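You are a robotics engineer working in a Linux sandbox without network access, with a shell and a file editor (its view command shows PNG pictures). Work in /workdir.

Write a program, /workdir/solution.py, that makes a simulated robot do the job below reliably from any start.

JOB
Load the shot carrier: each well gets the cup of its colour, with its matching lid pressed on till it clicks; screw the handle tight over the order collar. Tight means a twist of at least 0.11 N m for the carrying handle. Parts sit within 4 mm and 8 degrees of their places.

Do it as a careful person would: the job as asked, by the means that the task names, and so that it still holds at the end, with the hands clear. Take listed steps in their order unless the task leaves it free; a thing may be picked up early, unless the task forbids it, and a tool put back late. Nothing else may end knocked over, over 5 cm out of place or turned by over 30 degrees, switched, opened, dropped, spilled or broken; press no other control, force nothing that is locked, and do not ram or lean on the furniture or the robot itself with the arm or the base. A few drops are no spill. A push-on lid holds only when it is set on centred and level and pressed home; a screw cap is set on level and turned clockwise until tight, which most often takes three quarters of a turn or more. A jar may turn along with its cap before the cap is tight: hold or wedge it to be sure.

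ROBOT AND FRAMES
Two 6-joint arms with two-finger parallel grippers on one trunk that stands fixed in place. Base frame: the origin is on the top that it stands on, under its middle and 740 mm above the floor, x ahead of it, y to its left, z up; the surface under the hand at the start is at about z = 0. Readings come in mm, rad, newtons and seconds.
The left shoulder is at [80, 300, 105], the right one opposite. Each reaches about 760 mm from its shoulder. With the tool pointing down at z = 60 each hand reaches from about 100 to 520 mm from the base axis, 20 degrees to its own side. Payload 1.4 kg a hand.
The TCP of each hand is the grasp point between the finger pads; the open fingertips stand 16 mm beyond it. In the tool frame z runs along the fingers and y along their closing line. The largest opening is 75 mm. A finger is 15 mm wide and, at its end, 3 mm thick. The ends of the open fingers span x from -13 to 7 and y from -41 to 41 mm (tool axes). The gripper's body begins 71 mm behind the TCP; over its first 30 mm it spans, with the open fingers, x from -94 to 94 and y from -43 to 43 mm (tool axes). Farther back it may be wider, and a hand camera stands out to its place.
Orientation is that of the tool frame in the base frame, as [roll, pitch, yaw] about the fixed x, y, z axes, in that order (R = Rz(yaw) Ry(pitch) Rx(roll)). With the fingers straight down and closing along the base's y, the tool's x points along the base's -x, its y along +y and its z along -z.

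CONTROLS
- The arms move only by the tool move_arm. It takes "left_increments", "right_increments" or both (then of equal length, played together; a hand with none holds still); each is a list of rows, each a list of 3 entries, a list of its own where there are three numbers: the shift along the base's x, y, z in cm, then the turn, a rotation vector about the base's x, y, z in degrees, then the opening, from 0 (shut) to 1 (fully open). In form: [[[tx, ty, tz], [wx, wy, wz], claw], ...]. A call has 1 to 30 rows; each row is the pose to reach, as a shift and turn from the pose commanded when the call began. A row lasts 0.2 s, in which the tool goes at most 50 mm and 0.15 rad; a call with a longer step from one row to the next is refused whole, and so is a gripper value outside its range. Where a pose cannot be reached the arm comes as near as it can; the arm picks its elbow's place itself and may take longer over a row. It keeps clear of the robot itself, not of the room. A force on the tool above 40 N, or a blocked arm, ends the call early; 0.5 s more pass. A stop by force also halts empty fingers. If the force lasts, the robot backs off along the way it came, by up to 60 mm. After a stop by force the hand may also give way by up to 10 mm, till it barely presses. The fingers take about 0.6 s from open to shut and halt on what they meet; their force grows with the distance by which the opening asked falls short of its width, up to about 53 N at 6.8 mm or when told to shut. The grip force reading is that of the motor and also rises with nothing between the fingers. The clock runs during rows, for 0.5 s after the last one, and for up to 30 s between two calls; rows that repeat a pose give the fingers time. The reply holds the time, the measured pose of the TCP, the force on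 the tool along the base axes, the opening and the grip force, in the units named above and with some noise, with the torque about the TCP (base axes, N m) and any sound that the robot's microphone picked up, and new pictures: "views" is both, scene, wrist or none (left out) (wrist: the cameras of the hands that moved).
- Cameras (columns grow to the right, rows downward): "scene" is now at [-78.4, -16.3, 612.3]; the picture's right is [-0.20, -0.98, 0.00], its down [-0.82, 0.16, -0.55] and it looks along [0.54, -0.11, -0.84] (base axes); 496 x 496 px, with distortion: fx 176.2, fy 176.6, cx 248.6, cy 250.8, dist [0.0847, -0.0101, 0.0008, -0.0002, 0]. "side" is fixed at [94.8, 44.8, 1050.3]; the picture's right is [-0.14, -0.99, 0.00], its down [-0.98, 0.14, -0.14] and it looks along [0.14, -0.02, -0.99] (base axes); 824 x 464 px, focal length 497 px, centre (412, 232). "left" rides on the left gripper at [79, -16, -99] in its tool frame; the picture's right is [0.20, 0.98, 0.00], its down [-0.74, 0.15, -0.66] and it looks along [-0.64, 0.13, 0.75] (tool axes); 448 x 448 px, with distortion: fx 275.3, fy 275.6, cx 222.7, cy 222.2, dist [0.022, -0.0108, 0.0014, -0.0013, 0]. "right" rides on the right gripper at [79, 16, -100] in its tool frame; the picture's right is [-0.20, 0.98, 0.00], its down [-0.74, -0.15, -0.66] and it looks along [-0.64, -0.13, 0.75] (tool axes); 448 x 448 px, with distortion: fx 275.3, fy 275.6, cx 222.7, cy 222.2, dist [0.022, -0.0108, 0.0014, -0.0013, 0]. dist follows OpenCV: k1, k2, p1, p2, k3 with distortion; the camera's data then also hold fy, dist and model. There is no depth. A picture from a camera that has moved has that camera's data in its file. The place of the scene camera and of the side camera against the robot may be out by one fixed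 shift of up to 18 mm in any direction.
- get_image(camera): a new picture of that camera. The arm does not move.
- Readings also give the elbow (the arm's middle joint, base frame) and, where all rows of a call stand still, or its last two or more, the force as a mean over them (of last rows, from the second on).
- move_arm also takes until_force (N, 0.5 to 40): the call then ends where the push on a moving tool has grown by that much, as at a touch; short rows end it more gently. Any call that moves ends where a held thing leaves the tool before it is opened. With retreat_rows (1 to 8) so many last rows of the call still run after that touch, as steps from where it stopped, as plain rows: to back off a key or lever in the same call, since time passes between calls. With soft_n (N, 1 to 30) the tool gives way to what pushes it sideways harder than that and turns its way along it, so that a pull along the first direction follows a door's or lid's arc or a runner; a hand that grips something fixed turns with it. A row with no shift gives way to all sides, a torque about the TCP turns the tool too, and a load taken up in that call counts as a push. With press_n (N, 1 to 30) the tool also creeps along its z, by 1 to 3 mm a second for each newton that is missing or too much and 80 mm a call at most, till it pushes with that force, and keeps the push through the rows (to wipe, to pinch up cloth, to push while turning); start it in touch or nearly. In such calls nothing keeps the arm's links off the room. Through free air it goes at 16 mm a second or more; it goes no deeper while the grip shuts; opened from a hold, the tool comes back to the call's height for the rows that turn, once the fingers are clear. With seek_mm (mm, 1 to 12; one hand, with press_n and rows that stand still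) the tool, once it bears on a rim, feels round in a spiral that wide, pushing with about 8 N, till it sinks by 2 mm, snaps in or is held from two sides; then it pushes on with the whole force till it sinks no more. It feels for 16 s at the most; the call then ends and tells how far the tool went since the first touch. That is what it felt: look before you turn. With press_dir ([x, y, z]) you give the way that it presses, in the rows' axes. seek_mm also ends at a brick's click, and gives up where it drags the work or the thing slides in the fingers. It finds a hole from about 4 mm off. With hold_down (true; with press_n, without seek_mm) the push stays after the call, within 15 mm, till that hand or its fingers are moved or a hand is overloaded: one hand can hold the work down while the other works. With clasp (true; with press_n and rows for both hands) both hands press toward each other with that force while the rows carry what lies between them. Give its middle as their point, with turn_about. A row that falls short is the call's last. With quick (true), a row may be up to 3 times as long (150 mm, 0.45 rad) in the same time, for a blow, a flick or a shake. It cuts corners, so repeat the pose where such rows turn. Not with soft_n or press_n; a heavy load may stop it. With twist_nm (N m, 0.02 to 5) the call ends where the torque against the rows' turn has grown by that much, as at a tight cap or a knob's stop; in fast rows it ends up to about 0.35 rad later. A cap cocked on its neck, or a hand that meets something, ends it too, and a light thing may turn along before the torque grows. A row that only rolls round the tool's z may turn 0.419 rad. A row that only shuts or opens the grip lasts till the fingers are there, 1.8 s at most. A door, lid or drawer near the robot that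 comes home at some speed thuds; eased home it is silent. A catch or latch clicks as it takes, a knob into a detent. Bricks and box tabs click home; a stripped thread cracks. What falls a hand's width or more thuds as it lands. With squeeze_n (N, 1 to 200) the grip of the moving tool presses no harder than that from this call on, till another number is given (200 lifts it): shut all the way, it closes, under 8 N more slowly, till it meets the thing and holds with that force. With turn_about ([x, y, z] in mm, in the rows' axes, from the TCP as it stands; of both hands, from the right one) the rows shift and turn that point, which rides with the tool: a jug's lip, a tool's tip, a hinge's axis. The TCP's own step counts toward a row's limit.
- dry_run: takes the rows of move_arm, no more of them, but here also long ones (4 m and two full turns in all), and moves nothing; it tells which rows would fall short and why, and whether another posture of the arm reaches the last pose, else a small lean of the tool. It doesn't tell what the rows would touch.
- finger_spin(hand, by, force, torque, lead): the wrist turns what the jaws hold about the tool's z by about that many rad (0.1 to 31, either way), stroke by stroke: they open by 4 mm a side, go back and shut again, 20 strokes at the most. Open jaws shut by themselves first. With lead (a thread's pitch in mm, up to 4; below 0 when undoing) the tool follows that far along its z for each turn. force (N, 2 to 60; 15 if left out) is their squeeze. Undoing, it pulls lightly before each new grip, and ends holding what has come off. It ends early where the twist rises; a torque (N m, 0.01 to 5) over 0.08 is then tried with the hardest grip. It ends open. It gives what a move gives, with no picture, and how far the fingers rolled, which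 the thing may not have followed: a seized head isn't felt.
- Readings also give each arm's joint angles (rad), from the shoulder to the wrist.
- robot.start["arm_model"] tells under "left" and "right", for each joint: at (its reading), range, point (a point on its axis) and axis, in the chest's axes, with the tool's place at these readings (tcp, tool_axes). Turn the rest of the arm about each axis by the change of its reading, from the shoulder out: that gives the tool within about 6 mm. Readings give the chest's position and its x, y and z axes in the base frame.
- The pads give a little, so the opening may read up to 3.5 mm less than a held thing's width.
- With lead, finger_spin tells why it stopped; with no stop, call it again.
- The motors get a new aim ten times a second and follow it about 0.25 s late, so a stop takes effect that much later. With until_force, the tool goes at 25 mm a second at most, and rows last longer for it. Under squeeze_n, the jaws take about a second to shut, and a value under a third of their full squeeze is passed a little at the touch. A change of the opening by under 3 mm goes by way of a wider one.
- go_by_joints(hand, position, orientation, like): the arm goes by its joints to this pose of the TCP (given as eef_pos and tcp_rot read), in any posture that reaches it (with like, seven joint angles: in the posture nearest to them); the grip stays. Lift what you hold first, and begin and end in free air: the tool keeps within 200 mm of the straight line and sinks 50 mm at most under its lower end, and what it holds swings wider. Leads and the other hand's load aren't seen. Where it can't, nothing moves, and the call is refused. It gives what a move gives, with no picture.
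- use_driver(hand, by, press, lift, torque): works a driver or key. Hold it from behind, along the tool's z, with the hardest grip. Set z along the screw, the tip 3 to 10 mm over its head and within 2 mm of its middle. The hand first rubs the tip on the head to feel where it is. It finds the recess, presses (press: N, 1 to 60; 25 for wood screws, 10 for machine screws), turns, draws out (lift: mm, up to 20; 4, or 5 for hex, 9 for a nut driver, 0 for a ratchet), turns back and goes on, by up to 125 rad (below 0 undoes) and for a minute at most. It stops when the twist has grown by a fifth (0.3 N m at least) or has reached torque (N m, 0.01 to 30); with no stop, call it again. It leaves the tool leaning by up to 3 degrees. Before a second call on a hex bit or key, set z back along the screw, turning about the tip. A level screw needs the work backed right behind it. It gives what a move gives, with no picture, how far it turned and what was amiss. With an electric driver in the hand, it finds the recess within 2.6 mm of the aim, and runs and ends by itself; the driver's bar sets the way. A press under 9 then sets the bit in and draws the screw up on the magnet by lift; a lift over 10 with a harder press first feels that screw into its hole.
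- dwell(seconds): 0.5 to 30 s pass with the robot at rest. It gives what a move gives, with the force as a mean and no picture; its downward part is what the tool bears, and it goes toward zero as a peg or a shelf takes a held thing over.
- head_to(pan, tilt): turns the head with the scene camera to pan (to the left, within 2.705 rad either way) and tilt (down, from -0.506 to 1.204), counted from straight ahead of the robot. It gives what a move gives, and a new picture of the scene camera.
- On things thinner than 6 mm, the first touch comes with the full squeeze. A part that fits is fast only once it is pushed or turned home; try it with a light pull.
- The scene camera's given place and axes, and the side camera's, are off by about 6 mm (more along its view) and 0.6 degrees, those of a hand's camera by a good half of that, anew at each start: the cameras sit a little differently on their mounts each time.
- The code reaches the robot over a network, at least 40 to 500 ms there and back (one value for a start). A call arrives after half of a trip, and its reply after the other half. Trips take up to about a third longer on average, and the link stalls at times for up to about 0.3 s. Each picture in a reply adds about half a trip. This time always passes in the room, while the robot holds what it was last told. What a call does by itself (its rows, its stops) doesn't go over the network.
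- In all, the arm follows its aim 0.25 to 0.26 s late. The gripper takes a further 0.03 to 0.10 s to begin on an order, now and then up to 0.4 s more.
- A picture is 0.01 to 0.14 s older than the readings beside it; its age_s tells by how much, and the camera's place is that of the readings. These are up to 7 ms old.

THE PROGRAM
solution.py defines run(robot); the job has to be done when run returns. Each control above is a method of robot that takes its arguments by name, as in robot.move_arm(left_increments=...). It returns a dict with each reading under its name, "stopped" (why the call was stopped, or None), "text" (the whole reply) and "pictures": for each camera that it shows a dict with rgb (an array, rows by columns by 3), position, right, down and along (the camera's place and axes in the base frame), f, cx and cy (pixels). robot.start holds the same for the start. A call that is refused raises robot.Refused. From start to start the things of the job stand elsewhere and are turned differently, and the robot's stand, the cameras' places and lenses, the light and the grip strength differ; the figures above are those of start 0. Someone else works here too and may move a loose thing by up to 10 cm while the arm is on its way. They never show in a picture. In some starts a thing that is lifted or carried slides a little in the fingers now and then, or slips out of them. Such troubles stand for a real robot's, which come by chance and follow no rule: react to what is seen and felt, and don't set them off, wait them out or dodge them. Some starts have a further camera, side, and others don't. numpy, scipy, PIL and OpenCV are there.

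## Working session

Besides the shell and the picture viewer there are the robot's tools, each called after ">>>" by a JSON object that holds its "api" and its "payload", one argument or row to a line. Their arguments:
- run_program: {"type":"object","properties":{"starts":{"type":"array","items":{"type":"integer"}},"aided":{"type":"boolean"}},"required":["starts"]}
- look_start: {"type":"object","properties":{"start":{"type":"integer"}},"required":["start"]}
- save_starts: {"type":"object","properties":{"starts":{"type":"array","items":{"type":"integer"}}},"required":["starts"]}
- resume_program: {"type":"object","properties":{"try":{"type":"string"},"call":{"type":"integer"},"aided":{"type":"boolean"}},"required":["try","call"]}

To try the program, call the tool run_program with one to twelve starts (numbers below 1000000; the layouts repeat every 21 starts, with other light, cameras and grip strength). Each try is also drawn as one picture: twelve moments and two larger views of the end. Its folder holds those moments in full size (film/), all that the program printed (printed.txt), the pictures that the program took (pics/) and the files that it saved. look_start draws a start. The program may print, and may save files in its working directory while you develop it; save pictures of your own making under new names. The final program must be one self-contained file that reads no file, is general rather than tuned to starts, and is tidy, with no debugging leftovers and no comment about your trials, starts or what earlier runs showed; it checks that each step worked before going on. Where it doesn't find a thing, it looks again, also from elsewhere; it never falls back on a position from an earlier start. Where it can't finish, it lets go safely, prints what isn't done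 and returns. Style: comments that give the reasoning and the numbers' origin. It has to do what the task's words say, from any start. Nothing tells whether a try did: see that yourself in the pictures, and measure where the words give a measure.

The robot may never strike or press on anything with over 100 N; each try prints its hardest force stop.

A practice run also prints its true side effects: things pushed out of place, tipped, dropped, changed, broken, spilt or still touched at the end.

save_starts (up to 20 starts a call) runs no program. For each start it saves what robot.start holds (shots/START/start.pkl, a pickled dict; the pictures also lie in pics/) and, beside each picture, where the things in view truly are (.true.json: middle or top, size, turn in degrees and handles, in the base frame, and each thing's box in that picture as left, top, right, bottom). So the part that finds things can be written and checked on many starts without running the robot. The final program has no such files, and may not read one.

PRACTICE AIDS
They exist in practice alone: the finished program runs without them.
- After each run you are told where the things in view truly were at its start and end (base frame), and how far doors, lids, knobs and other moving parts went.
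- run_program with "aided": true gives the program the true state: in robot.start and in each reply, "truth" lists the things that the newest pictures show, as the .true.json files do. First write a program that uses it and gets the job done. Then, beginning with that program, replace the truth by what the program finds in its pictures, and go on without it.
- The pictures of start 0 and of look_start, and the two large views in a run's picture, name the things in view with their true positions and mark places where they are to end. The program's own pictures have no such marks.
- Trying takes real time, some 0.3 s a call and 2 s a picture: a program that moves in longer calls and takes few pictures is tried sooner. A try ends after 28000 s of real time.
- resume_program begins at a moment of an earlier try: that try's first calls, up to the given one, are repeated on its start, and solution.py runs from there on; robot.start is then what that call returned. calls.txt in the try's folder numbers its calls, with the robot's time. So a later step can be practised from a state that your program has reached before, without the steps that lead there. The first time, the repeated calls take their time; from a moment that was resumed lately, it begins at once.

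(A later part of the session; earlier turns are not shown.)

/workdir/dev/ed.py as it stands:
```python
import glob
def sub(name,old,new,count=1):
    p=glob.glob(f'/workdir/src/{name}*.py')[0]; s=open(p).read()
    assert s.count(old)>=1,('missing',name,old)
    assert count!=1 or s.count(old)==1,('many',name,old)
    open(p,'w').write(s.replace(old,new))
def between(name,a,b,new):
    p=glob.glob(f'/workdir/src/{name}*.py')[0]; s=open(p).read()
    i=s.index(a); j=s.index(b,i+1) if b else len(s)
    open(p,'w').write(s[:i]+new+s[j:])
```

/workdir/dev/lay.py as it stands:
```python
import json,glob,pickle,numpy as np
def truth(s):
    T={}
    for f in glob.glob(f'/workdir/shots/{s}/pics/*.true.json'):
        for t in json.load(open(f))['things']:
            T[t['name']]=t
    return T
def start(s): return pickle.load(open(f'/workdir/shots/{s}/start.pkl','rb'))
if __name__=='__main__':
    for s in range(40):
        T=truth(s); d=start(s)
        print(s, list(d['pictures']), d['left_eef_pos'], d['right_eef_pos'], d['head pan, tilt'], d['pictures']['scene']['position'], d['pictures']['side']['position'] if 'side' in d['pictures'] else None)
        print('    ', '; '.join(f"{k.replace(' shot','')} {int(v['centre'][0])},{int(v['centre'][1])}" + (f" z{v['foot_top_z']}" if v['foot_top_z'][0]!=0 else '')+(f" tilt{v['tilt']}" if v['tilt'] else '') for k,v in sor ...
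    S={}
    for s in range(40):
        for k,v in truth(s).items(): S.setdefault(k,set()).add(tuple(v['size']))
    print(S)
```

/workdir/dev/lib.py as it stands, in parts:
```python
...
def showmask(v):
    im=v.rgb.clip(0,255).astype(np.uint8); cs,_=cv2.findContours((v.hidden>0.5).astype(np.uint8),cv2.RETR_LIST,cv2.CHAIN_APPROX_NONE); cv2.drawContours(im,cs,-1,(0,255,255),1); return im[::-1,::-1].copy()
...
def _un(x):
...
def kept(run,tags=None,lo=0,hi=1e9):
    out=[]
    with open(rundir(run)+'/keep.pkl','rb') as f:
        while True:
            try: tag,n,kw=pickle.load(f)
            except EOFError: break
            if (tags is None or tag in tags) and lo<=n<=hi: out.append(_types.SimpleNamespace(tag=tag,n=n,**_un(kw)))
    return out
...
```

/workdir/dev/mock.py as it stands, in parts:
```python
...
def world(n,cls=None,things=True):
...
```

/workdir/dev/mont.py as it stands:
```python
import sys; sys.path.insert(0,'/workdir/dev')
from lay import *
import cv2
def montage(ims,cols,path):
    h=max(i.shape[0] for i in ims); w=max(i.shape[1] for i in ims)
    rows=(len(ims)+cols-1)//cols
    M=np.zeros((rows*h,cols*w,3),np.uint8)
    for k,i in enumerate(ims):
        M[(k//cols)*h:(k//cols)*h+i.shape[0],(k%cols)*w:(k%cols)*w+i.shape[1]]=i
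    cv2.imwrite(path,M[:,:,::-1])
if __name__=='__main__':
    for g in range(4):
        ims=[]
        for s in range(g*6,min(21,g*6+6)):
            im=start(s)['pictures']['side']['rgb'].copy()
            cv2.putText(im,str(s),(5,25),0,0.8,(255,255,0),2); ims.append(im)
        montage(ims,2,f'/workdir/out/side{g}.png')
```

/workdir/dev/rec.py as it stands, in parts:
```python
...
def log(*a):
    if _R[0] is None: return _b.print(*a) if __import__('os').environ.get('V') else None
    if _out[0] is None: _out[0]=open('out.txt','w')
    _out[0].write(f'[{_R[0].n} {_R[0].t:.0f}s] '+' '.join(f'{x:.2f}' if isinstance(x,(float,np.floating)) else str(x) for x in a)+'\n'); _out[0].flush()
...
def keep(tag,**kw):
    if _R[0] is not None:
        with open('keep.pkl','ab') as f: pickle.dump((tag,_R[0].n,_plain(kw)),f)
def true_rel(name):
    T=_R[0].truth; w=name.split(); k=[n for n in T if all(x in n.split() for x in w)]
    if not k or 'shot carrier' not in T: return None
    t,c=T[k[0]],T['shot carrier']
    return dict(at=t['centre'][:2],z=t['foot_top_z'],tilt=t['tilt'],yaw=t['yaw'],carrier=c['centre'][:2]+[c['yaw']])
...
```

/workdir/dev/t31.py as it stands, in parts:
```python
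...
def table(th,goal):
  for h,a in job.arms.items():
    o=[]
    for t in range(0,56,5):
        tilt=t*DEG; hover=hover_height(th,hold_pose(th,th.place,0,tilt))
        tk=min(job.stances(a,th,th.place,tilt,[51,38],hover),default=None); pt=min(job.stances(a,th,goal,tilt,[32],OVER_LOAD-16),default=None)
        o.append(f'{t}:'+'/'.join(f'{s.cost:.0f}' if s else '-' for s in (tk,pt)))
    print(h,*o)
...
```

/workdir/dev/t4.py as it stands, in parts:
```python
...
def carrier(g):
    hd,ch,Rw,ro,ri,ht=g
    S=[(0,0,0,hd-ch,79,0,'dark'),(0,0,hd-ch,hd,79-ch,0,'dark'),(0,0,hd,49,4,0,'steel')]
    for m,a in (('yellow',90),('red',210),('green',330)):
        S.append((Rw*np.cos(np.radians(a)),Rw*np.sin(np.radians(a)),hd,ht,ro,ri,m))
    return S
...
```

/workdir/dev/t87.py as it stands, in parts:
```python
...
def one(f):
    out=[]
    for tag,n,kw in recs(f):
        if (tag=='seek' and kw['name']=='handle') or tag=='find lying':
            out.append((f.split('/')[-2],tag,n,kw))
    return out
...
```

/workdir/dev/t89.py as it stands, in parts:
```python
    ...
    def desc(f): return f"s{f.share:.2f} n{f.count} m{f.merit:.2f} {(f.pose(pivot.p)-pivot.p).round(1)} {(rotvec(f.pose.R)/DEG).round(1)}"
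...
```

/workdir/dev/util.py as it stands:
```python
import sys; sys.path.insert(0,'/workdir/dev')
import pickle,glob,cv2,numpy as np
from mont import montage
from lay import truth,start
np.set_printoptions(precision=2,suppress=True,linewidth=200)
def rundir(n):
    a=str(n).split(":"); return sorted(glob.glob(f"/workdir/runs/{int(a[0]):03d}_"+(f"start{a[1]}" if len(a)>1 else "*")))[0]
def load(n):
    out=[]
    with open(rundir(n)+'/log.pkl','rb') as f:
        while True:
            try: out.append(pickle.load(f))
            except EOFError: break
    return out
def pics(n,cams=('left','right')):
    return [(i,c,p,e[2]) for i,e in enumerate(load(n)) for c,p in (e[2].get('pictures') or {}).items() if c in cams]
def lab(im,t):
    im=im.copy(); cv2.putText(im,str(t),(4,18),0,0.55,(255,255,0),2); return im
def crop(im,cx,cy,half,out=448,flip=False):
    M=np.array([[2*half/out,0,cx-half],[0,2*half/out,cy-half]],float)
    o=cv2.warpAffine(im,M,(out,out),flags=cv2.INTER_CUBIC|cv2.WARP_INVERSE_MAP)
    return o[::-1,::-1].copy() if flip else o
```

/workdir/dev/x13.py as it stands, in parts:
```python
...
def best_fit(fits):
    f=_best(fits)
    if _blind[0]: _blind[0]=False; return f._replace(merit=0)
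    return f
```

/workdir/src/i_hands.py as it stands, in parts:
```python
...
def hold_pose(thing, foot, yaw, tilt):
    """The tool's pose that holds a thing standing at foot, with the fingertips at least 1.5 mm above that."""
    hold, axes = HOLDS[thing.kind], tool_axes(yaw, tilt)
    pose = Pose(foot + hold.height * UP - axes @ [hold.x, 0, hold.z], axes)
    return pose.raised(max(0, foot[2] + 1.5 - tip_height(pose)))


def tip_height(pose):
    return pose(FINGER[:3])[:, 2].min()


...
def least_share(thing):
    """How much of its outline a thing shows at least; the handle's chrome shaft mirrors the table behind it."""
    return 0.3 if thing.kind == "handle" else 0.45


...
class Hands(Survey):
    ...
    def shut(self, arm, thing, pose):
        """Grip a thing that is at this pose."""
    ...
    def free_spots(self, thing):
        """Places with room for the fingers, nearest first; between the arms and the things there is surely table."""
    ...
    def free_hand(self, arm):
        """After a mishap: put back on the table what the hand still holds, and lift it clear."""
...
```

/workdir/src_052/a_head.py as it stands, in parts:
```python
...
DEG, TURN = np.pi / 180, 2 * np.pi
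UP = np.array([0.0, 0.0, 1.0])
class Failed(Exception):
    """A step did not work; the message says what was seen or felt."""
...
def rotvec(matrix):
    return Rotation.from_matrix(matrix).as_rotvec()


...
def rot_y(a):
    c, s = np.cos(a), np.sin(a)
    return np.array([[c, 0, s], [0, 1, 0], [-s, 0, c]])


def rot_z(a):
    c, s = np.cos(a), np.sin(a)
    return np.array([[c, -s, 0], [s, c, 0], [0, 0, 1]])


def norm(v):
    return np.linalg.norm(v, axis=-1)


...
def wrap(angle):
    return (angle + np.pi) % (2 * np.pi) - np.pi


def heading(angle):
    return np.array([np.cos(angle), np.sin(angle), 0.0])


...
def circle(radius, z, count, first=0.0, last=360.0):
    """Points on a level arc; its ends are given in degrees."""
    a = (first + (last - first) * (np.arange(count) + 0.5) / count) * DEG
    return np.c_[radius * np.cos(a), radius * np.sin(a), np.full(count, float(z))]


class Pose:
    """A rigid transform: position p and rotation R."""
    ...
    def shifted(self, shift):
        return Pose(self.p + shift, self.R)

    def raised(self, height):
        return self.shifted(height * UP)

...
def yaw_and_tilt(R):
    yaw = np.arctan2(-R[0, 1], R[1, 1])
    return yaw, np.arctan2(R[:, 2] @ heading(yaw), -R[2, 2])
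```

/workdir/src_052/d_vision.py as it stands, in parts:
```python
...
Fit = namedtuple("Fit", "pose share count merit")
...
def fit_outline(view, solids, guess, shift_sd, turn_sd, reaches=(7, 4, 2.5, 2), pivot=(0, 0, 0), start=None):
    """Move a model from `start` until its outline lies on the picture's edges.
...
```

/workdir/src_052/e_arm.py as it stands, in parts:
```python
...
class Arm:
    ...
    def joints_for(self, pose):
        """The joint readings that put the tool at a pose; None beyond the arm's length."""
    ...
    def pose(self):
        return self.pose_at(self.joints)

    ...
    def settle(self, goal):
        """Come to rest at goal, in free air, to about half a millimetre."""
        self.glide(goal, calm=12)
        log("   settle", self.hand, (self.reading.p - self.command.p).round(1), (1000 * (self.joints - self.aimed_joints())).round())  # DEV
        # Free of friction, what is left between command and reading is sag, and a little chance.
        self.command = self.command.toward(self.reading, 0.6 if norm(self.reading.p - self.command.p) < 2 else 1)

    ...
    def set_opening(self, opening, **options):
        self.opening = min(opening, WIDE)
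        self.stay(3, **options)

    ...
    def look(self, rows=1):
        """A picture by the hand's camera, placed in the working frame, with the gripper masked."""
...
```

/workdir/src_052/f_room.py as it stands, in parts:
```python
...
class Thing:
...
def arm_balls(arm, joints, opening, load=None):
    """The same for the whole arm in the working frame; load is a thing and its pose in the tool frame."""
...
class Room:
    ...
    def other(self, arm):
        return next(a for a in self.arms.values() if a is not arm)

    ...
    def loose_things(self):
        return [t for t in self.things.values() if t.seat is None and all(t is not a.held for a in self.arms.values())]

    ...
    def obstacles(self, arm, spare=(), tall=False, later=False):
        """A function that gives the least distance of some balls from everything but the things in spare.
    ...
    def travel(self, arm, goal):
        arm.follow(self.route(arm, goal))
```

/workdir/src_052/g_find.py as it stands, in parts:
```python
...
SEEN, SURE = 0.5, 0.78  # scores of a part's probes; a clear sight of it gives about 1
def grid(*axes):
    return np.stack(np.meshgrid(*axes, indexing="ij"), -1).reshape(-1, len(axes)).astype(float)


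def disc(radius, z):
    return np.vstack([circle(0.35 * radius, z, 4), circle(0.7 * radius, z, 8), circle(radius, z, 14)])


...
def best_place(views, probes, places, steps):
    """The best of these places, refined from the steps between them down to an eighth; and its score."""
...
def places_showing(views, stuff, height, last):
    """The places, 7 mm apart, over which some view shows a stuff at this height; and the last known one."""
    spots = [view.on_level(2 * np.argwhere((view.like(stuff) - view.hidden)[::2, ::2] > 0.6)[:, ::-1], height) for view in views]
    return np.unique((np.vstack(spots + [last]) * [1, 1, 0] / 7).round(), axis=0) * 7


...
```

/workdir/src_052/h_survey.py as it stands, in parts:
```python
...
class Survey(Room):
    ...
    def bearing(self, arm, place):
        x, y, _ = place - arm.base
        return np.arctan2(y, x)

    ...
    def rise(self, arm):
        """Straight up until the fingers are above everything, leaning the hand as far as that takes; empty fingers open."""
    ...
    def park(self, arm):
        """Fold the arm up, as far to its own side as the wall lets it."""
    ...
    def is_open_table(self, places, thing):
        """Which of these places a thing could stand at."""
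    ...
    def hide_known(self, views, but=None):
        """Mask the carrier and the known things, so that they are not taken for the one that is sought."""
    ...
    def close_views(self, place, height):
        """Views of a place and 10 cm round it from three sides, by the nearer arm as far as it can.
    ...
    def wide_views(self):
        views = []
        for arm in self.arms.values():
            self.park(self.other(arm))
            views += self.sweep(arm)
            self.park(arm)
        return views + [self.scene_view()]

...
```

```bash
cd /workdir/dev; ./o 54:3031 "settle|screw|carrier" | awk '/plan red cup/{p=1} p' | head -20 | cut -c1-150; ./o 54 "settle|screw|carrier" | awk '/STAGED slide 18/{p=1;c=0} p&&c++<7' | cut -c1-130; grep -c "left the tool" ../runs/0[2-5]*/out.txt ../runs/0[3-5]*/printed.txt | grep -v ":0"
```

```text
[184 461s] plan red cup 13.06 left 15.00 -16.91 74.00 -71.29
[186 467s] locate red cup 0.82 174 [-0.7 -1.3 -0.7] [470.5 188.1 -0.7] T[-2 1 1] t0
[188 471s] locate red cup 0.88 189 [-0. -0.3 0.1] [470.4 187.8 -0.7] T[-2 1 1] t0
[190 476s] locate red cup 0.86 187 [0.4 0.1 0.1] [470.9 187.9 -0.6] T[-3 1 1] t0
[190 476s] grasp miss [-0.43 0.16 -2.04]
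[193 485s] gripped 47.20 17.20
[193 485s] STAGED slide 10 False
[195 487s] slid 0.40 0.78
[195 487s] grip red cup 47.20 0.78 171 [2.6 0.4 10.7] [0.6 -0.3 -0.2] T[-2 2 0] t1
[196 490s] ! move_arm {stopped: stopped in row 9 (left hand): the held thing left the tool; the commanded pose is now the measured one, stopped in row
[196 490s] FAILED the left arm did not get there: stopped in row 9 (left hand): the held thing left the tool; the commanded pose is now the measured o
[204 507s] seek red cup 0 3 [454. 220. 0.] 0.71 T[10 8 -14] t83
[223 544s] seek wide [455. 221. 0.] 0.64 T[9 7 -14] t83
[229 559s] seek red cup 12 3 [455. 222. 0.] 0.76 T[10 6 -14] t83
[229 559s] seek wide [588. -92. 0.] 0.32 T[-123 320 -14] t83
[236 581s] seek red cup 15 3 [588. -91. 0.] 0.27 T[-123 320 -14] t83
[236 581s] seek wide [455. 245. 0.] 0.31 T[9 -17 -14] t83
[244 604s] seek red cup 18 3 [455. 222. 0.] 0.77 T[10 6 -14] t83
[244 604s] seek wide [466. 131. 0.] 0.22 T[-1 97 -14] t83
[244 604s] FAILED the red cup is nowhere to be seen
[159 368s] STAGED slide 18 True
[161 370s] grip red cup 48.50 0.31 68 [-1.1 -0.4 -3.1] [0.3 -1.3 -0.1] T[-3 1 -22] t1
[161 370s] FAILED the red cup does not sit in the fingers as it was taken
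[164 381s] lowered to -4 [5.5 -1.5 2.3] [-2.1, 0.8, 8.7] T[0 -1 0] t0
[166 386s] let go red cup T[-7 3 -2] t0
[174 402s] seek red cup 0 3 [330. 208. 0.] 1.01 T[-2 3 0] t0
[174 402s] plan red cup 12.87 left 15.00 -14.87 74.00 -46.99
[146 348s] STAGED slide 18 True
[148 350s] grip red cup 48.20 0.27 61 [4.8 0.9 -0.3] [0. 6.2 -0. ] T[-1 3 -19] t0
[148 350s] FAILED the red cup does not sit in the fingers as it was taken
[151 360s] lowered to -4 [6.4 0.7 18.1] [-2, -2.9, 6] T[-3 4 0] t0
[153 366s] let go red cup T[-5 -2 -18] t0
[163 393s] seek red cup 0 3 [298. 153. 0.] 0.98 T[-1 1 0] t0
[163 393s] plan red cup 14.02 right 20.00 62.55 74.00 29.83
[146 363s] STAGED slide 18 True
[148 365s] grip yellow cup 48.40 0.34 73 [1.3 -0.2 0.5] [0.7 3.3 -0.2] T[0 0 -17] t0
[148 365s] FAILED the yellow cup does not sit in the fingers as it was taken
[151 375s] lowered to -4 [1.5 -0.8 15.2] [-1.4, 3, 8] T[-1 1 0] t0
[153 380s] let go yellow cup T[-2 4 -15] t0
[164 408s] seek yellow cup 0 3 [298. -25. 0.] 0.96 T[0 -3 0] t0
[164 408s] plan yellow cup 12.97 left 10.00 -57.14 74.00 -11.67
../runs/025_start26/out.txt:2
../runs/026_start22/out.txt:2
../runs/027_start106/out.txt:2
../runs/029_start85/out.txt:2
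../runs/034_start155/out.txt:1
../runs/050_start3021/out.txt:1
../runs/051_start3010/out.txt:4
../runs/054_start3031/out.txt:2
../runs/048_start3021/printed.txt:1
../runs/051_start3010/printed.txt:2
../runs/054_start3031/printed.txt:1
```

```bash
cd /workdir/dev; for r in 25:26 26:22 27:106 29:85 34:155 50:3021; do ./o $r "settle|screw|carrier|locate|grasp miss" | grep -E -B4 -A2 "! move_arm.*left the tool" | cut -c1-120; echo "-- $r"; done; python3 - <<'E'
from util import *
L=load('54:3031')
for i in (193,194,195,196,197):
    n,kw,r,_=L[i]; print(i,n,{k:(len(v) if isinstance(v,list) else v) for k,v in kw.items()},r['t'],r['left_eef_pos'],r['left_grip_width'],r['left_grip_force'],r.get('heard'),r['left_force'])
print(np.array([np.r_[a,b] for a,b,c in L[196][1]['left_increments']])[:11])
E
```

```text
[264 649s] line up [0.7 -0.6 -14.6]
[266 653s] grip handle 30.30 0.80 114 [-0.1 0. -0.1] [-0. -0.1 0. ] T[0 0 1] t1
[266 653s] line up [-0.6 0.4 -15.8]
[267 658s] lowered to -3 [0.2 -0.1 -1.4] [2.6, 0.6, 1.8] T[0 0 0] t0
[429 942s] ! move_arm {stopped: stopped in row 4 (right hand): the held thing left the tool; the commanded pose is now t
[429 942s] FAILED the right arm did not get there: stopped in row 4 (right hand): the held thing left the tool; the comm
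[436 956s] seated? handle 0.90 111 0.47 T[0 0 1] t0
-- 25:26
[183 512s] lowered to -11 [-0.3 0. -10.7] [-0.9, -0.6, -0.6] T[0 -2 -10] t0
[185 516s] let go yellow cup T[2 -2 0] t0
[187 520s] plan yellow cup 21.53 right 40.00 21.81 74.00 39.41
[195 539s] gripped 47.40 16.20
[196 541s] ! move_arm {stopped: stopped in row 4 (right hand): the held thing left the tool; the commanded pose is now t
[196 541s] FAILED the right arm did not get there: stopped in row 4 (right hand): the held thing left the tool; the comm
[204 559s] seek yellow cup 0 3 [615. -70. 0.] 0.77 T[3 1 0] t0
-- 26:22
[212 554s] seated? yellow cup 0.90 129 0.14 T[-2 0 1] t0
[212 554s] relay handle [210. -180. 0.] right 5.00
[219 596s] gripped 30.80 45.80
[221 598s] grip handle 30.80 0.84 116 [-0. 0.5 0.4] [-0.7 0.4 0.1] T[-4 5 1] t0
[222 600s] ! move_arm {stopped: stopped in row 10 (right hand): the held thing left the tool; the commanded pose is now 
[222 600s] FAILED the right arm did not get there: stopped in row 10 (right hand): the held thing left the tool; the com
[231 623s] seek handle 0 3 [99. -174. 0.] 0.77 T[-4 6 0] t0
-- 27:106
[179 525s] pinch -3.00 66.00 [0.39 1.27 0.49 0.17 1.59 -0. ]
[181 530s] pinch -5.00 66.00 [0.39 1.25 0.51 0.16 1.59 -0. ]
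[183 535s] pinch miss [-1. -0.8 -4.8] [-5.2, -2.5, -1]
[184 539s] gripped 48.30 15.30
[186 543s] ! move_arm {stopped: stopped in row 10 (right hand): the held thing left the tool; the commanded pose is now 
[186 543s] FAILED the right arm did not get there: stopped in row 10 (right hand): the held thing left the tool; the com
[194 562s] seek yellow cup 0 3 [701. -20. 0.] 0.56 T[20 15 -16] t83
-- 29:85
[235 609s] let go green lid T[1 0 0] t0
[236 610s] seated? green lid 0.95 73 0.62 T[0 1 0] t0
[236 610s] plan handle 17.11 left 30.00 -142.19 56.00 33.66
[245 635s] gripped 30.60 46.20
[247 638s] ! move_arm {stopped: stopped in row 1 (left hand): the held thing left the tool; the commanded pose is now th
[247 638s] FAILED the handle slipped out of the fingers
[260 677s] seek handle 0 4 [71. -125. 0.] 1.05 T[0 -3 0] t0
-- 34:155
[268 818s] lowered to -9 [-0.8 -0. -2.6] [0.3, 0.3, 3.4] T[4 0 0] t0
[270 823s] let go handle T[4 1 3] t0
[272 826s] plan handle 12.69 left 15.00 -50.88 56.00 43.51
[281 856s] gripped 30.80 52.20
[283 859s] ! move_arm {stopped: stopped in row 1 (left hand): the held thing left the tool; the commanded pose is now th
[283 859s] FAILED the handle slipped out of the fingers
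[293 889s] seek handle 0 3 [361. -27. 0.] 1.07 T[4 -1 0] t0
-- 50:3021
193 move_arm {'left_increments': 3, 'squeeze_n': 18} 485.1 [449.3, 173.0, 51.6] 47.2 17.2 None [0.2, -0.1, -0.2]
194 move_arm {'left_increments': 4} 486.5 [448.3, 173.4, 71.1] 47.2 17.7 None [-0.2, 0.3, -2.8]
195 move_arm {'left_increments': 1, 'views': 'wrist'} 487.2 [448.3, 173.4, 71.1] 47.2 18.0 None [0.7, 0.0, -1.6]
196 move_arm {'left_increments': 16} 489.9 [449.7, 174.4, 134.9] 29.2 0.0 None [-3.4, -0.2, -2.0]
197 move_arm {'left_increments': 2} 491.6 [449.3, 174.8, 157.4] 0.0 44.2 None [8.4, -3.5, 4.5]
[[ 0.    0.    0.12  0.09 -0.03  0.  ]
 [ 0.    0.    0.46  0.09 -0.03  0.  ]
 [ 0.01  0.01  1.04  0.09 -0.03  0.  ]
 [ 0.02  0.02  1.84  0.09 -0.03  0.  ]
 [ 0.03  0.02  2.86  0.09 -0.03  0.  ]
 [ 0.04  0.03  4.08  0.09 -0.03  0.  ]
 [ 0.05  0.04  5.49  0.09 -0.03  0.  ]
 [ 0.07  0.05  7.08  0.09 -0.03  0.  ]
 [ 0.09  0.07  8.83  0.09 -0.03  0.  ]
 [-0.49 -0.36  9.95  0.1  -0.05 -1.37]
 [-2.02 -1.4   9.96  0.12 -0.1  -4.9 ]]
```

```bash
cd /workdir/dev; cat > t91.py <<'E'
from lib import *
ims=[]
for run,n in (('54:3031',204),('29:85',194)):
    k=kept(run,['seek'],n,n)[0]
    ims+=[showmask(v) for v in k.views]
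montage(ims,3,'/workdir/out/m.png')
E
python3 t91.py; cat t85.py; cat mock.py
```

```text
from t41 import *
import multiprocessing as mp, copy
def case(n,k):
    job=world(n,Job); rng=np.random.default_rng(1000*n+k)
    seats=list(job.seats().items())
    for name,seat in seats[:-1]: th=job.things[name]; th.seat=seat; th.place=job.carrier(seat)
    th=job.things.pop('handle')
    for _ in range(500):
        foot=th.place+(job.carrier.p-th.place)*rng.uniform(0,0.5)+np.r_[rng.normal(size=2)*15,0]; a=rng.uniform(0,TURN)
        lying=Pose(foot+96*heading(a),rot_z(a))*LYING; pts=lying(np.outer(np.linspace(0,100,5),UP))*[1,1,0]
        if job.is_open_table(pts,th).all() and (norm(pts-job.carrier.p)>97).all() and all((norm(pts-t.place)>t.radius+18).all() for t in job.loose_things()): break
    return job,th,lying
lib.fit_lying=lambda v,h,l,s:Fit(l,1,99,1)
def one(nk):
    job,th,lying=case(*nk); w=job.best_hold(th,lying,RIGHTING_HOLDS); p=job.best_hold(th,lying,PLAIN_HOLDS); k=lying(KNOB); a=np.arctan2(*lying.R[1::-1,2]); th.place=k*[1,1,0]
    s=f'{nk} '+' '.join(f'{h[0]} r{norm((k-A.base)[:2]):.0f} a{wrap(a-job.bearing(A,k))/DEG:.0f}' for h,A in job.arms.items())
    s+=f' | {w[0]:.0f} {w[1].hand} {np.array(yaw_and_tilt(w[2].R))/DEG} plain {p[0]:.0f}'; t=time.time()
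    put=[]; g=job.ground
    job.ground=lambda arm,goal:(put.append(desc(arm,goal)),g(arm,goal))
    try: job.stand_up(th,lying)
    except Failed as e: return s+' FAIL '+str(e)
    return s+' OK '+put[0]+' %.0fs'%(time.time()-t)
if __name__=='__main__':
    with mp.Pool(2) as P:
        for r in P.imap_unordered(one,[(n,k) for k in range(int(sys.argv[1])) for n in range(21)]): print(r,flush=True)
from lib import *
import time
class Mock:
    Refused=ValueError
    def __init__(s,n):
        s.start=start(n); s.r=dict(s.start); s.rows=0
    def move_arm(s,**kw):
        s.r=dict(s.r); s.r['stopped']=None
        for h in SIDE:
            if h+'_increments' in kw:
                rows=kw[h+'_increments']; assert 1<=len(rows)<=30; s.rows+=len(rows)
                pp,pR=np.zeros(3),np.eye(3)
                for p,w,c in rows:
                    R=rot(np.array(w)*DEG); assert norm(np.array(p)-pp)<5 and norm(rotvec(R@pR.T))<0.15,(p,pp,norm(rotvec(R@pR.T))); pp,pR=np.array(p),R
                s.r[h+'_eef_pos']=np.array(s.r[h+'_eef_pos'])+10*pp; s.r[h+'_tcp_rot']=Rotation.from_matrix(pR@Rotation.from_euler('xyz',s.r[h+'_tcp_rot']).as_matrix()).as_euler('xyz'); s.r[h+'_grip_width']=75*c
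        return s.r
    def get_image(s,camera): return s.r
def world(n,cls=None,things=True):
    job=(cls or Survey)(Mock(n)); T=truth(n); l=T['leaflet']; ly=np.radians(l['yaw']+90)
    job.leaflet=Pose(np.r_[l['centre'][:2],0]-96.5*heading(ly),rot_z(ly)); c=T['shot carrier']; job.carrier=Pose(np.r_[c['centre'][:2],0],rot_z(np.radians(c['yaw']+90)))
    job.wells={c:WELL_CIRCLE*heading(a*DEG)+DECK*UP for c,a in (('yellow',0),('red',120),('green',240))}
    for a in job.arms.values(): job.rise(a)
    for a in job.arms.values(): job.park(a)
    if things:
        for k,t in T.items():
            if k not in('leaflet','shot carrier'):
                th=Thing(*kindof(k),np.r_[t['centre'][:2],0]); job.things[th.name]=th
    return job
def desc(a,P=None):
    P=P or a.pose; y,t=yaw_and_tilt(P.R); d=P.p-arm_base(a.hand); b=np.arctan2(d[1],d[0])
    return f'b{b/DEG:.0f} r{norm(d[:2]):.0f} z{P.p[2]:.0f} y{wrap(y-b)/DEG:.0f} t{t/DEG:.0f}'
```

View /workdir/out/m.png

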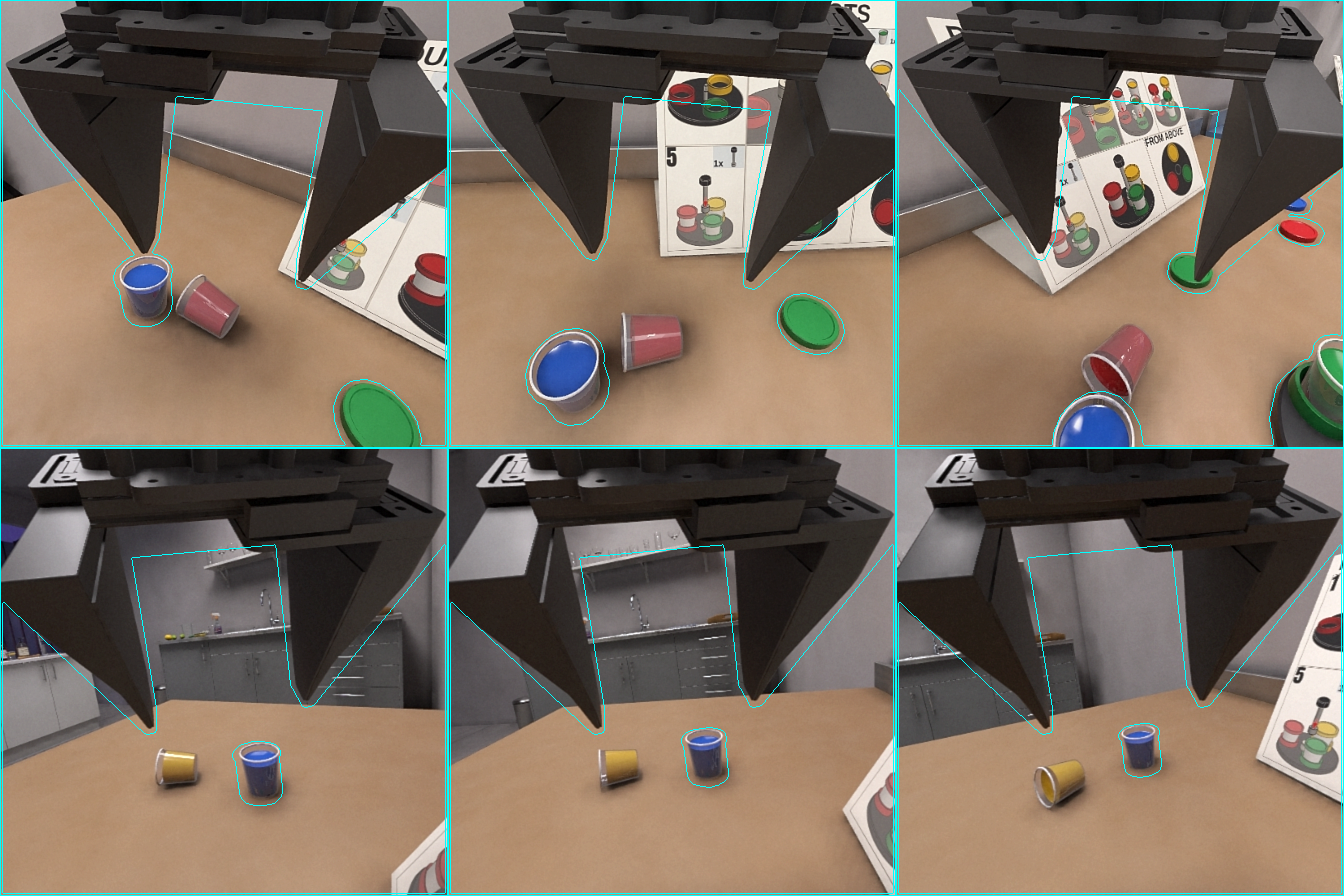

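```bash
cd /workdir/dev; cat > ../src/i_topple.py <<'E'
# ---------------------------------------------------------------------------- toppled things

# What can topple: the slope of its axis as it lies, since its top is wider than its foot; the height and the
# radius of its most telling part (the drink, which is set and stays in, or the knob); and the hand's tilts
# with which it can be stood up.  It does not swing down between the pads, so the hand has to turn it:
# from leaning backward to as far forward as the camera clears the table, or the other way round.
Toppled = namedtuple("Toppled", "slope mark radius tilts")
TOPPLED = {"cup": Toppled(6.6, 22, 21.6, (55, 50, 45, -40, -45, -50, -55)),
           "handle": Toppled(3.4, 96, 16, (80, 75, 70, 60, -45, -50, -55, -60, -65))}
PLAIN_TILTS = (80, 90, 100, 110, 120, 130, -60, -70, -80, -90, -100, -110)  # these only serve to lay it down elsewhere


def lying_pose(thing, place, yaw):
    """A thing on its side, its mark over a place and its top toward yaw."""
    toppled = TOPPLED[thing.kind]
    return Pose([*place[:2], toppled.radius], rot_z(yaw) @ rot_y((90 - toppled.slope) * DEG)) * Pose(-toppled.mark * UP)


def fit_lying(view, thing, lying, span):
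    """Fit a lying thing whose mark is within about `span` of where it was."""
    return best_fit(fit_outline(view, thing.solids, lying, (span, span, 2), np.array([0, 0, 2 * span]) * DEG,
                                pivot=TOPPLED[thing.kind].mark * UP, start=lying.shifted(shift))
                    for shift in grid(*[[-span / 2, 0, span / 2]] * 2, [0]))


def lying_hold(lying, hold):
    """The tool's pose that has this hold on a lying thing, with the fingertips at least 2 mm above the table."""
    return (lying * hold).raised(max(0, 2 - tip_height(lying * hold)))


class Righting(Reaching):
    """Stands up again what has toppled where it slipped out of the fingers."""

    def find_mark(self, views, thing):
        """Where the views show the thing's stuff just above the table, with none of it round about; or None."""
        stuff, radius = thing.solids[0].stuff, TOPPLED[thing.kind].radius
        ring = circle(2 * radius, radius, 16)
        probes = [(disc(0.6 * radius, radius), stuff, 1), (ring, stuff, -0.8), (ring, "table", 0.2)]
        places = places_showing(self.hide_known(views, thing), stuff, radius, thing.place)
        places = places[self.is_open_table(places, thing)]
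        place, score = best_place(views, probes, places, (7, 7, 0)) if views and len(places) else (None, 0)
        log("find mark", len(places), place, score, true_rel(thing.name))  # DEV
        self.lying_score = score  # DEV
        return place if score > SEEN else None

    def find_lying(self, views, thing):
        """How a thing lies, if two close views show its outline: it gives 90 edges or more, other things up to 60."""
        def edges(yaw):
            fits = [fit_lying(view, thing, lying_pose(thing, place, yaw), 6) for view in views]
            self.lying_fits[yaw] = fits  # DEV
            return sorted(fit.count * (fit.merit > 0.5) for fit in fits)[-2]

        place = self.find_mark(views, thing)
        self.lying_fits = {}  # DEV
        if place is None or len(views) < 2:
            return None
        count, yaw = max((edges(yaw), yaw) for yaw in np.arange(0, 360, 10) * DEG)
        log("find lying", count, yaw / DEG)  # DEV
        return lying_pose(thing, place, yaw) if count > 75 else None

    def room_for(self, arm, thing, lying, hold):
        """The room that an arm has with this hold on a lying thing; 0.01 rad to a joint's limit count as 1 mm."""
        gap = self.obstacles(arm, later=True)
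        path = [arm.joints_for(lying_hold(lying, hold).raised(height)) for height in (0, 2 * thing.radius + 8)]
        margin = 100 * min(map(joint_margin, path))
        return min(margin, *(gap(arm_balls(arm, joints, 2 * thing.radius + 22)) for joints in path)) if margin > 2 else 0

    def best_hold(self, thing, lying, tilts):
        holds = [hold_pose(thing, np.zeros(3), np.pi * (tilt < 0), tilt * DEG) for tilt in tilts]
        return max(((self.room_for(arm, thing, lying, hold), arm, hold) for arm in self.arms.values() for hold in holds),
                   key=lambda choice: choice[0])

    def pick_lying(self, arm, thing, lying, hold):
        log("pick lying", arm.hand, np.array(yaw_and_tilt(hold.R)) / DEG)  # DEV
        width = 2 * thing.radius
        self.park(self.other(arm))
        self.travel(arm, lying_hold(lying, hold).raised(width + 8))
        arm.opening = width + 22
        for height, span in ((width + 8, 10), (width, 3), (0, 3)):
            arm.settle(lying_hold(lying, hold).raised(height))
            fit = fit_lying(arm.look(), thing, lying, span)
            log("lying", fit.share, fit.count, fit.pose(hold.p) - lying(hold.p), rotvec(fit.pose.R @ lying.R.T)[2] / DEG)  # DEV
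            keep("lying", view=arm.look(), solids=thing.solids, pose=fit.pose, name=thing.name, guess=lying, span=span)  # DEV
            if fit.share < least_share(thing) or fit.count < 25:
                raise Failed(f"the {thing.name} does not lie where it was")
            lying = fit.pose
        self.shut(arm, thing, lying * Pose(R=rot_z(yaw_and_tilt(hold.R)[0])))
        self.rise(arm)

    def lay_elsewhere(self, thing, lying):
        """Lay a thing where an arm has room to stand it up; returns how it then lies."""
        room, arm, hold = self.best_hold(thing, lying, PLAIN_TILTS)
        spots = self.free_spots(thing)
        for spot, yaw in itertools.product(spots, np.arange(0, 360, 30) * DEG) if room > 1 else ():
            there = lying_pose(thing, spot, yaw)
            if (norm(spots - there.p * [1, 1, 0]).min() < 22 and self.room_for(arm, thing, there, hold) > 10
                    and self.best_hold(thing, there, TOPPLED[thing.kind].tilts)[0] > 12):
                self.pick_lying(arm, thing, lying, hold)
                self.travel(arm, lying_hold(there, hold).raised(40))
                arm.settle(lying_hold(there, hold))
                arm.set_opening(2 * thing.radius + 22)
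                arm.held, thing.place = None, spot
                self.rise(arm)
                return there
        raise Failed(f"no arm can take the {thing.name} where it lies")

    def stand_up(self, thing, lying):
        self.things.pop(thing.name, None)  # the room's map holds upright things only
        if self.best_hold(thing, lying, TOPPLED[thing.kind].tilts)[0] < 4:
            lying = self.lay_elsewhere(thing, lying)
        _, arm, hold = self.best_hold(thing, lying, TOPPLED[thing.kind].tilts)
        self.pick_lying(arm, thing, lying, hold)
        self.things[thing.name] = thing
        self.free_hand(arm)

    def seek(self, thing):
        """Look for a thing; if it stands nowhere but lies on the table, stand it up."""
        try:
            super().seek(thing)
        except Failed:
            if thing.kind not in TOPPLED:
                raise
            place = self.find_mark(self.close_views(thing.place, thing.radius) + self.wide_views(), thing)
            views = [] if place is None else self.close_views(place, thing.radius)
            keep("find lying", views=views, job=self, name=thing.name)  # DEV
            lying = self.find_lying(views, thing)
            del self.lying_fits  # DEV
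            if lying is None:
                raise
            self.stand_up(thing, lying)


E
cat > t92.py <<'E'
from lib import *
import multiprocessing as mp, os, time, lib
lib.true_rel=lambda n:None
R=[r for r in pickle.load(open('/workdir/out/cache_hseek.pkl','rb'))]
def recs(f):
    with open(f,'rb') as fh:
        while True:
            try: yield pickle.load(fh)
            except Exception: return
for run in ('054_start3031','029_start85','054_start3029','054_start3026'):
    R+=[(run,*r) for r in recs(f'/workdir/runs/{run}/keep.pkl') if r[0]=='seek' and 'cup' in r[2]['name']][:6]
sel=eval(sys.argv[1])
def one(i):
    run,tag,n,kw=R[i]
    if not sel(run,tag,n,kw) or not kw['views']: return None
    k=lib._un(kw); job=k['job']; job.__class__=Job; h=job.things.get(k.get('name','handle')) or Thing('handle',None,[0,0,0])
    views=k['views']; t=time.time(); s=f"{run[:3]}:{run[9:]} {tag[:4]} {n} {h.name} "
    if len(views)>6: p=job.find_mark(views,h); return s+f'wide {p} {job.lying_score:.2f}'
    l=job.find_lying(views,h)
    top=sorted(job.lying_fits.items(),key=lambda yf:-sum(f.count for f in yf[1]))
    top=top[:1]+[x for x in top if abs(wrap(x[0]-top[0][0]))>0.6][:1]
    return s+f"{'LYING' if l else 'no'} {job.lying_score:.2f} "+' | '.join(f'{y/DEG:.0f}: '+' '.join(f"{f.merit:.2f}/{f.count}" for f in fs) for y,fs in top)+f' {time.time()-t:.0f}s'
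if __name__=='__main__':
    with mp.Pool(2) as P:
        for r in P.imap(one,range(len(R))):
            if r: print(r,flush=True)
E
python3 t92.py "lambda run,tag,n,kw: 'cup' in kw.get('name','') or (tag=='find lying' and n<450) or (run[:3]=='033' and n>400)"
```

```text
033:190 seek 416 handle LYING 0.97 330: 0.73/128 0.71/123 0.61/107 | 150: 0.42/79 0.44/85 0.41/73 20s
033:190 seek 431 handle LYING 0.98 330: 0.68/122 0.71/126 0.68/110 | 130: 0.44/80 0.43/78 0.43/69 19s
033:190 seek 446 handle LYING 0.98 330: 0.68/120 0.66/118 0.70/115 | 140: 0.41/76 0.41/77 0.44/72 14s
033:190 seek 461 handle LYING 0.98 330: 0.67/121 0.68/123 0.68/111 | 140: 0.44/86 0.42/81 0.43/74 14s
033:190 seek 477 handle LYING 0.96 330: 0.63/95 0.69/122 0.69/122 0.69/108 | 150: 0.84/10 0.49/88 0.44/81 0.36/64 17s
033:190 seek 493 handle LYING 0.94 330: 0.75/115 0.66/118 0.67/120 0.68/115 | 140: 0.89/11 0.45/86 0.44/82 0.41/69 18s
049:3010 find 83 handle LYING 1.02 260: 0.59/120 0.74/145 0.64/119 | 80: 0.47/44 0.49/47 0.34/76 14s
049:3010 find 118 handle LYING 1.02 270: 0.66/131 0.71/140 0.69/125 | 0: 0.20/38 0.29/63 0.32/40 14s
049:3010 find 153 handle LYING 1.01 270: 0.65/130 0.69/136 0.69/126 | 350: 0.21/39 0.27/61 0.28/36 14s
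049:3021 find 95 handle LYING 1.05 180: 0.62/115 0.68/137 0.66/135 | 0: 0.49/72 0.54/47 0.33/45 14s
049:3021 find 130 handle LYING 1.05 190: 0.72/135 0.70/142 0.74/149 | 0: 0.46/68 0.49/48 0.36/51 14s
049:3021 find 165 handle LYING 1.05 190: 0.70/131 0.64/132 0.73/147 | 0: 0.45/68 0.53/49 0.35/48 14s
050:3010 find 355 handle wide [234.94   6.12   0.  ] 1.05
050:3010 find 362 handle LYING 1.06 70: 0.63/112 0.62/109 0.67/114 | 240: 0.65/57 0.66/55 0.62/56 14s
050:3010 find 434 handle wide [234.5    5.69   0.  ] 1.05
050:3010 find 441 handle LYING 1.05 70: 0.47/100 0.62/109 0.66/113 | 220: 0.59/56 0.61/56 0.56/54 14s
050:3015 find 312 handle wide [114.62  91.88   0.  ] 1.02
050:3015 find 318 handle LYING 1.02 180: 0.58/115 0.63/112 0.58/112 | 10: 0.41/41 0.24/37 0.31/52 14s
050:3015 find 425 handle wide [191.62  42.     0.  ] 1.06
050:3015 find 432 handle LYING 1.06 310: 0.65/113 0.58/103 0.55/102 | 130: 0.64/55 0.32/57 0.28/54 14s
050:3021 find 384 handle wide [333.81  59.94   0.  ] 1.03
050:3021 find 390 handle LYING 1.06 80: 0.58/96 0.65/127 0.68/134 | 250: 0.46/51 0.40/65 0.44/44 14s
054:3031 seek 62 red cup no 0.97 310: 0.48/60 0.41/62 0.66/84 | 270: 0.33/54 0.47/58 0.66/88 13s
054:3031 seek 115 green cup no 0.99 110: 0.52/80 0.38/66 0.31/69 | 270: 0.34/72 0.35/72 0.30/65 13s
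054:3031 seek 164 yellow cup no 0.94 70: 0.48/76 0.52/83 0.31/63 | 320: 0.32/63 0.37/72 0.39/64 14s
054:3031 seek 204 red cup LYING 0.85 90: 0.87/101 0.71/121 0.78/146 | 190: 0.36/72 0.33/77 0.18/43 13s
054:3031 seek 229 red cup LYING 0.92 100: 0.76/94 0.69/91 0.73/108 | 180: 0.34/78 0.37/80 0.25/53 14s
054:3031 seek 236 red cup no 0.64 340: 0.37/53 0.00/0 0.00/0 | 170: 0.70/49 0.00/0 0.00/0 5s
029:85 seek 57 green cup no 0.73 220: 0.35/35 0.44/51 0.31/47 | 70: 0.30/29 0.43/67 0.36/36 13s
029:85 seek 64 red cup LYING 0.92 20: 0.67/87 0.84/105 0.35/55 | 230: 0.44/88 0.34/70 0.35/70 13s
029:85 seek 72 yellow cup no 0.71 260: 0.50/39 0.44/75 0.43/87 | 60: 0.54/61 0.42/59 0.57/73 13s
029:85 seek 194 yellow cup LYING 0.76 150: 0.55/106 0.65/115 0.79/87 | 100: 0.53/71 0.80/121 0.66/71 12s
029:85 seek 206 yellow cup LYING 0.78 140: 0.66/91 0.83/99 0.78/89 | 90: 0.58/58 0.79/141 0.65/71 13s
029:85 seek 214 yellow cup LYING 0.79 150: 0.61/113 0.62/109 0.74/80 | 90: 0.55/80 0.80/145 0.65/71 12s
054:3029 seek 62 green cup no 1.09 30: 0.38/65 0.38/79 0.35/66 | 250: 0.23/52 0.37/73 0.37/72 14s
054:3029 seek 113 green cup no 1.08 10: 0.38/65 0.52/80 0.40/52 | 300: 0.26/47 0.44/69 0.36/65 14s
054:3029 seek 163 red cup no 1.03 60: 0.44/71 0.32/60 0.31/64 | 300: 0.40/44 0.48/65 0.56/85 13s
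054:3026 seek 62 red cup LYING 1.08 20: 0.62/82 0.51/80 0.44/47 | 170: 0.31/68 0.33/67 0.33/74 14s
054:3026 seek 107 green cup no 1.04 310: 0.39/68 0.49/30 0.64/31 | 60: 0.42/47 0.72/47 0.56/31 12s
054:3026 seek 130 green cup no 0.95 250: 0.30/63 0.32/66 0.33/41 | 320: 0.33/59 0.51/52 0.48/59 13s
054:3026 seek 174 red cup no 1.05 20: 0.59/92 0.48/75 0.35/43 | 190: 0.37/78 0.38/77 0.32/54 13s
```

```bash
cd /workdir/dev; cat > e.py <<'E'
from ed import *
between('i_t','    def find_lying(self','    def room_for(','''    def find_lying(self, views, thing):
        """How a thing lies, if two close views show its outline: that gives 90 edges or more, a shadow up to 60."""
        def sure_fits(yaw):
            fits = (fit_lying(view, thing, lying_pose(thing, place, yaw), 6) for view in views)
            return [fit for fit in fits if fit.merit > 0.5 and fit.count > 75]

        place = self.find_mark(views, thing)
        if place is None:
            return None
        fits = max(map(sure_fits, np.arange(0, 360, 10) * DEG), key=lambda some: sum(fit.count for fit in some))
        log("find lying", [(round(f.merit, 2), f.count, round(np.arctan2(*f.pose.R[1::-1, 2]) / DEG)) for f in fits])  # DEV
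        return max(fits, key=lambda fit: fit.count).pose if len(fits) >= 2 else None

''')
sub('i_t','            del self.lying_fits  # DEV\n','')
E
python3 e.py; cat > t93.py <<'E'
from t41 import *
import multiprocessing as mp, copy
kind=sys.argv[2]
def case(n,k):
    job=world(n,Job); rng=np.random.default_rng(1000*n+k)
    seats=list(job.seats().items()); i=7 if kind=='handle' else 1+k%3
    for name,seat in seats[:i]: th=job.things[name]; th.seat=seat; th.place=job.carrier(seat)
    th=job.things.pop(seats[i][0])
    for _ in range(500):
        foot=th.place+(job.carrier.p-th.place)*rng.uniform(0,0.5)+np.r_[rng.normal(size=2)*15,0]; a=rng.uniform(0,TURN)
        lying=lying_pose(th,foot+(96 if kind=='handle' else 40)*heading(a),a); pts=lying(np.outer(np.linspace(0,th.height,5),UP))*[1,1,0]
        if job.is_open_table(pts,th).all() and (norm(pts-job.carrier.p)>81+th.radius).all() and all((norm(pts-t.place)>t.radius+th.radius+2).all() for t in job.loose_things()): break
    return job,th,lying
lib.fit_lying=lambda v,h,l,s:Fit(l,1,99,1)
def one(nk):
    job,th,lying=case(*nk); w=job.best_hold(th,lying,TOPPLED[kind].tilts); p=job.best_hold(th,lying,PLAIN_TILTS); k=lying(TOPPLED[kind].mark*UP); a=np.arctan2(*lying.R[1::-1,2]); th.place=k*[1,1,0]
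    s=f'{nk} '+' '.join(f'{h[0]} r{norm((k-A.base)[:2]):.0f} a{wrap(a-job.bearing(A,k))/DEG:.0f}' for h,A in job.arms.items())
    s+=f' | {w[0]:.0f} {w[1].hand} {np.array(yaw_and_tilt(w[2].R))/DEG} plain {p[0]:.0f}'; t=time.time()
    put=[]; g=job.ground
    job.ground=lambda arm,goal:(put.append(desc(arm,goal)),g(arm,goal))
    try: job.stand_up(th,lying)
    except Failed as e: return s+' FAIL '+str(e)
    return s+' OK '+put[0]+' %.0fs'%(time.time()-t)
if __name__=='__main__':
    with mp.Pool(2) as P:
        for r in P.imap_unordered(one,[(n,k) for k in range(int(sys.argv[1])) for n in range(21)]): print(r,flush=True)
E
time timeout 560 python3 t93.py 3 cup > ../out/t93.txt; grep -c OK ../out/t93.txt; grep FAIL ../out/t93.txt | cut -c1-170; grep OK ../out/t93.txt | head -12
```

```text
59
(6, 0) l r179 a153 r r463 a20 | 0 right [-0. 55.] plain 0 FAIL no arm can take the green cup where it lies
(16, 0) l r306 a107 r r580 a29 | 0 right [-0. 55.] plain 0 FAIL no arm can take the yellow cup where it lies
(1, 1) l r601 a-19 r r577 a-80 | 0 left [-0. 55.] plain 6 FAIL no arm can take the green cup where it lies
(7, 1) l r348 a105 r r369 a-9 | 0 right [-0. 55.] plain 0 FAIL no arm can take the yellow cup where it lies
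(0, 0) l r296 a41 r r496 a-55 | 0 left [-0. 55.] plain 23 OK b-42 r277 z52 y91 t-55 1s
(1, 0) l r640 a-38 r r421 a-103 | 0 left [-0. 55.] plain 15 OK b-60 r487 z50 y-121 t-45 1s
(2, 0) l r442 a-109 r r246 a133 | 18 left [180. -55.] plain 36 OK b-61 r444 z52 y-101 t-55 1s
(3, 0) l r216 a26 r r497 a-81 | 0 left [-0. 55.] plain 16 OK b-28 r202 z52 y102 t-55 1s
(5, 0) l r163 a27 r r566 a-67 | 9 left [-0. 55.] plain 19 OK b-18 r192 z41 y39 t55 1s
(4, 0) l r276 a48 r r547 a-39 | 0 left [-0. 55.] plain 29 OK b61 r512 z49 y111 t-40 1s
(7, 0) l r350 a161 r r302 a28 | 24 left [180. -55.] plain 28 OK b-66 r460 z52 y-121 t-55 1s
(8, 0) l r282 a-117 r r527 a153 | 35 left [180. -55.] plain 36 OK b-28 r268 z52 y91 t-55 1s
(10, 0) l r297 a125 r r431 a16 | 14 left [180. -55.] plain 24 OK b-52 r300 z52 y-91 t-55 1s
(9, 0) l r336 a-98 r r452 a164 | 8 left [180. -55.] plain 11 OK b-39 r343 z52 y101 t-55 1s
(12, 0) l r238 a-107 r r394 a112 | 9 right [180. -55.] plain 33 OK b76 r344 z52 y-111 t-55 0s
(11, 0) l r218 a74 r r425 a-61 | 0 left [180. -40.] plain 33 OK b-57 r283 z51 y-91 t-50 1s
real	0m24.923s
user	0m47.847s
sys	0m0.470s
```

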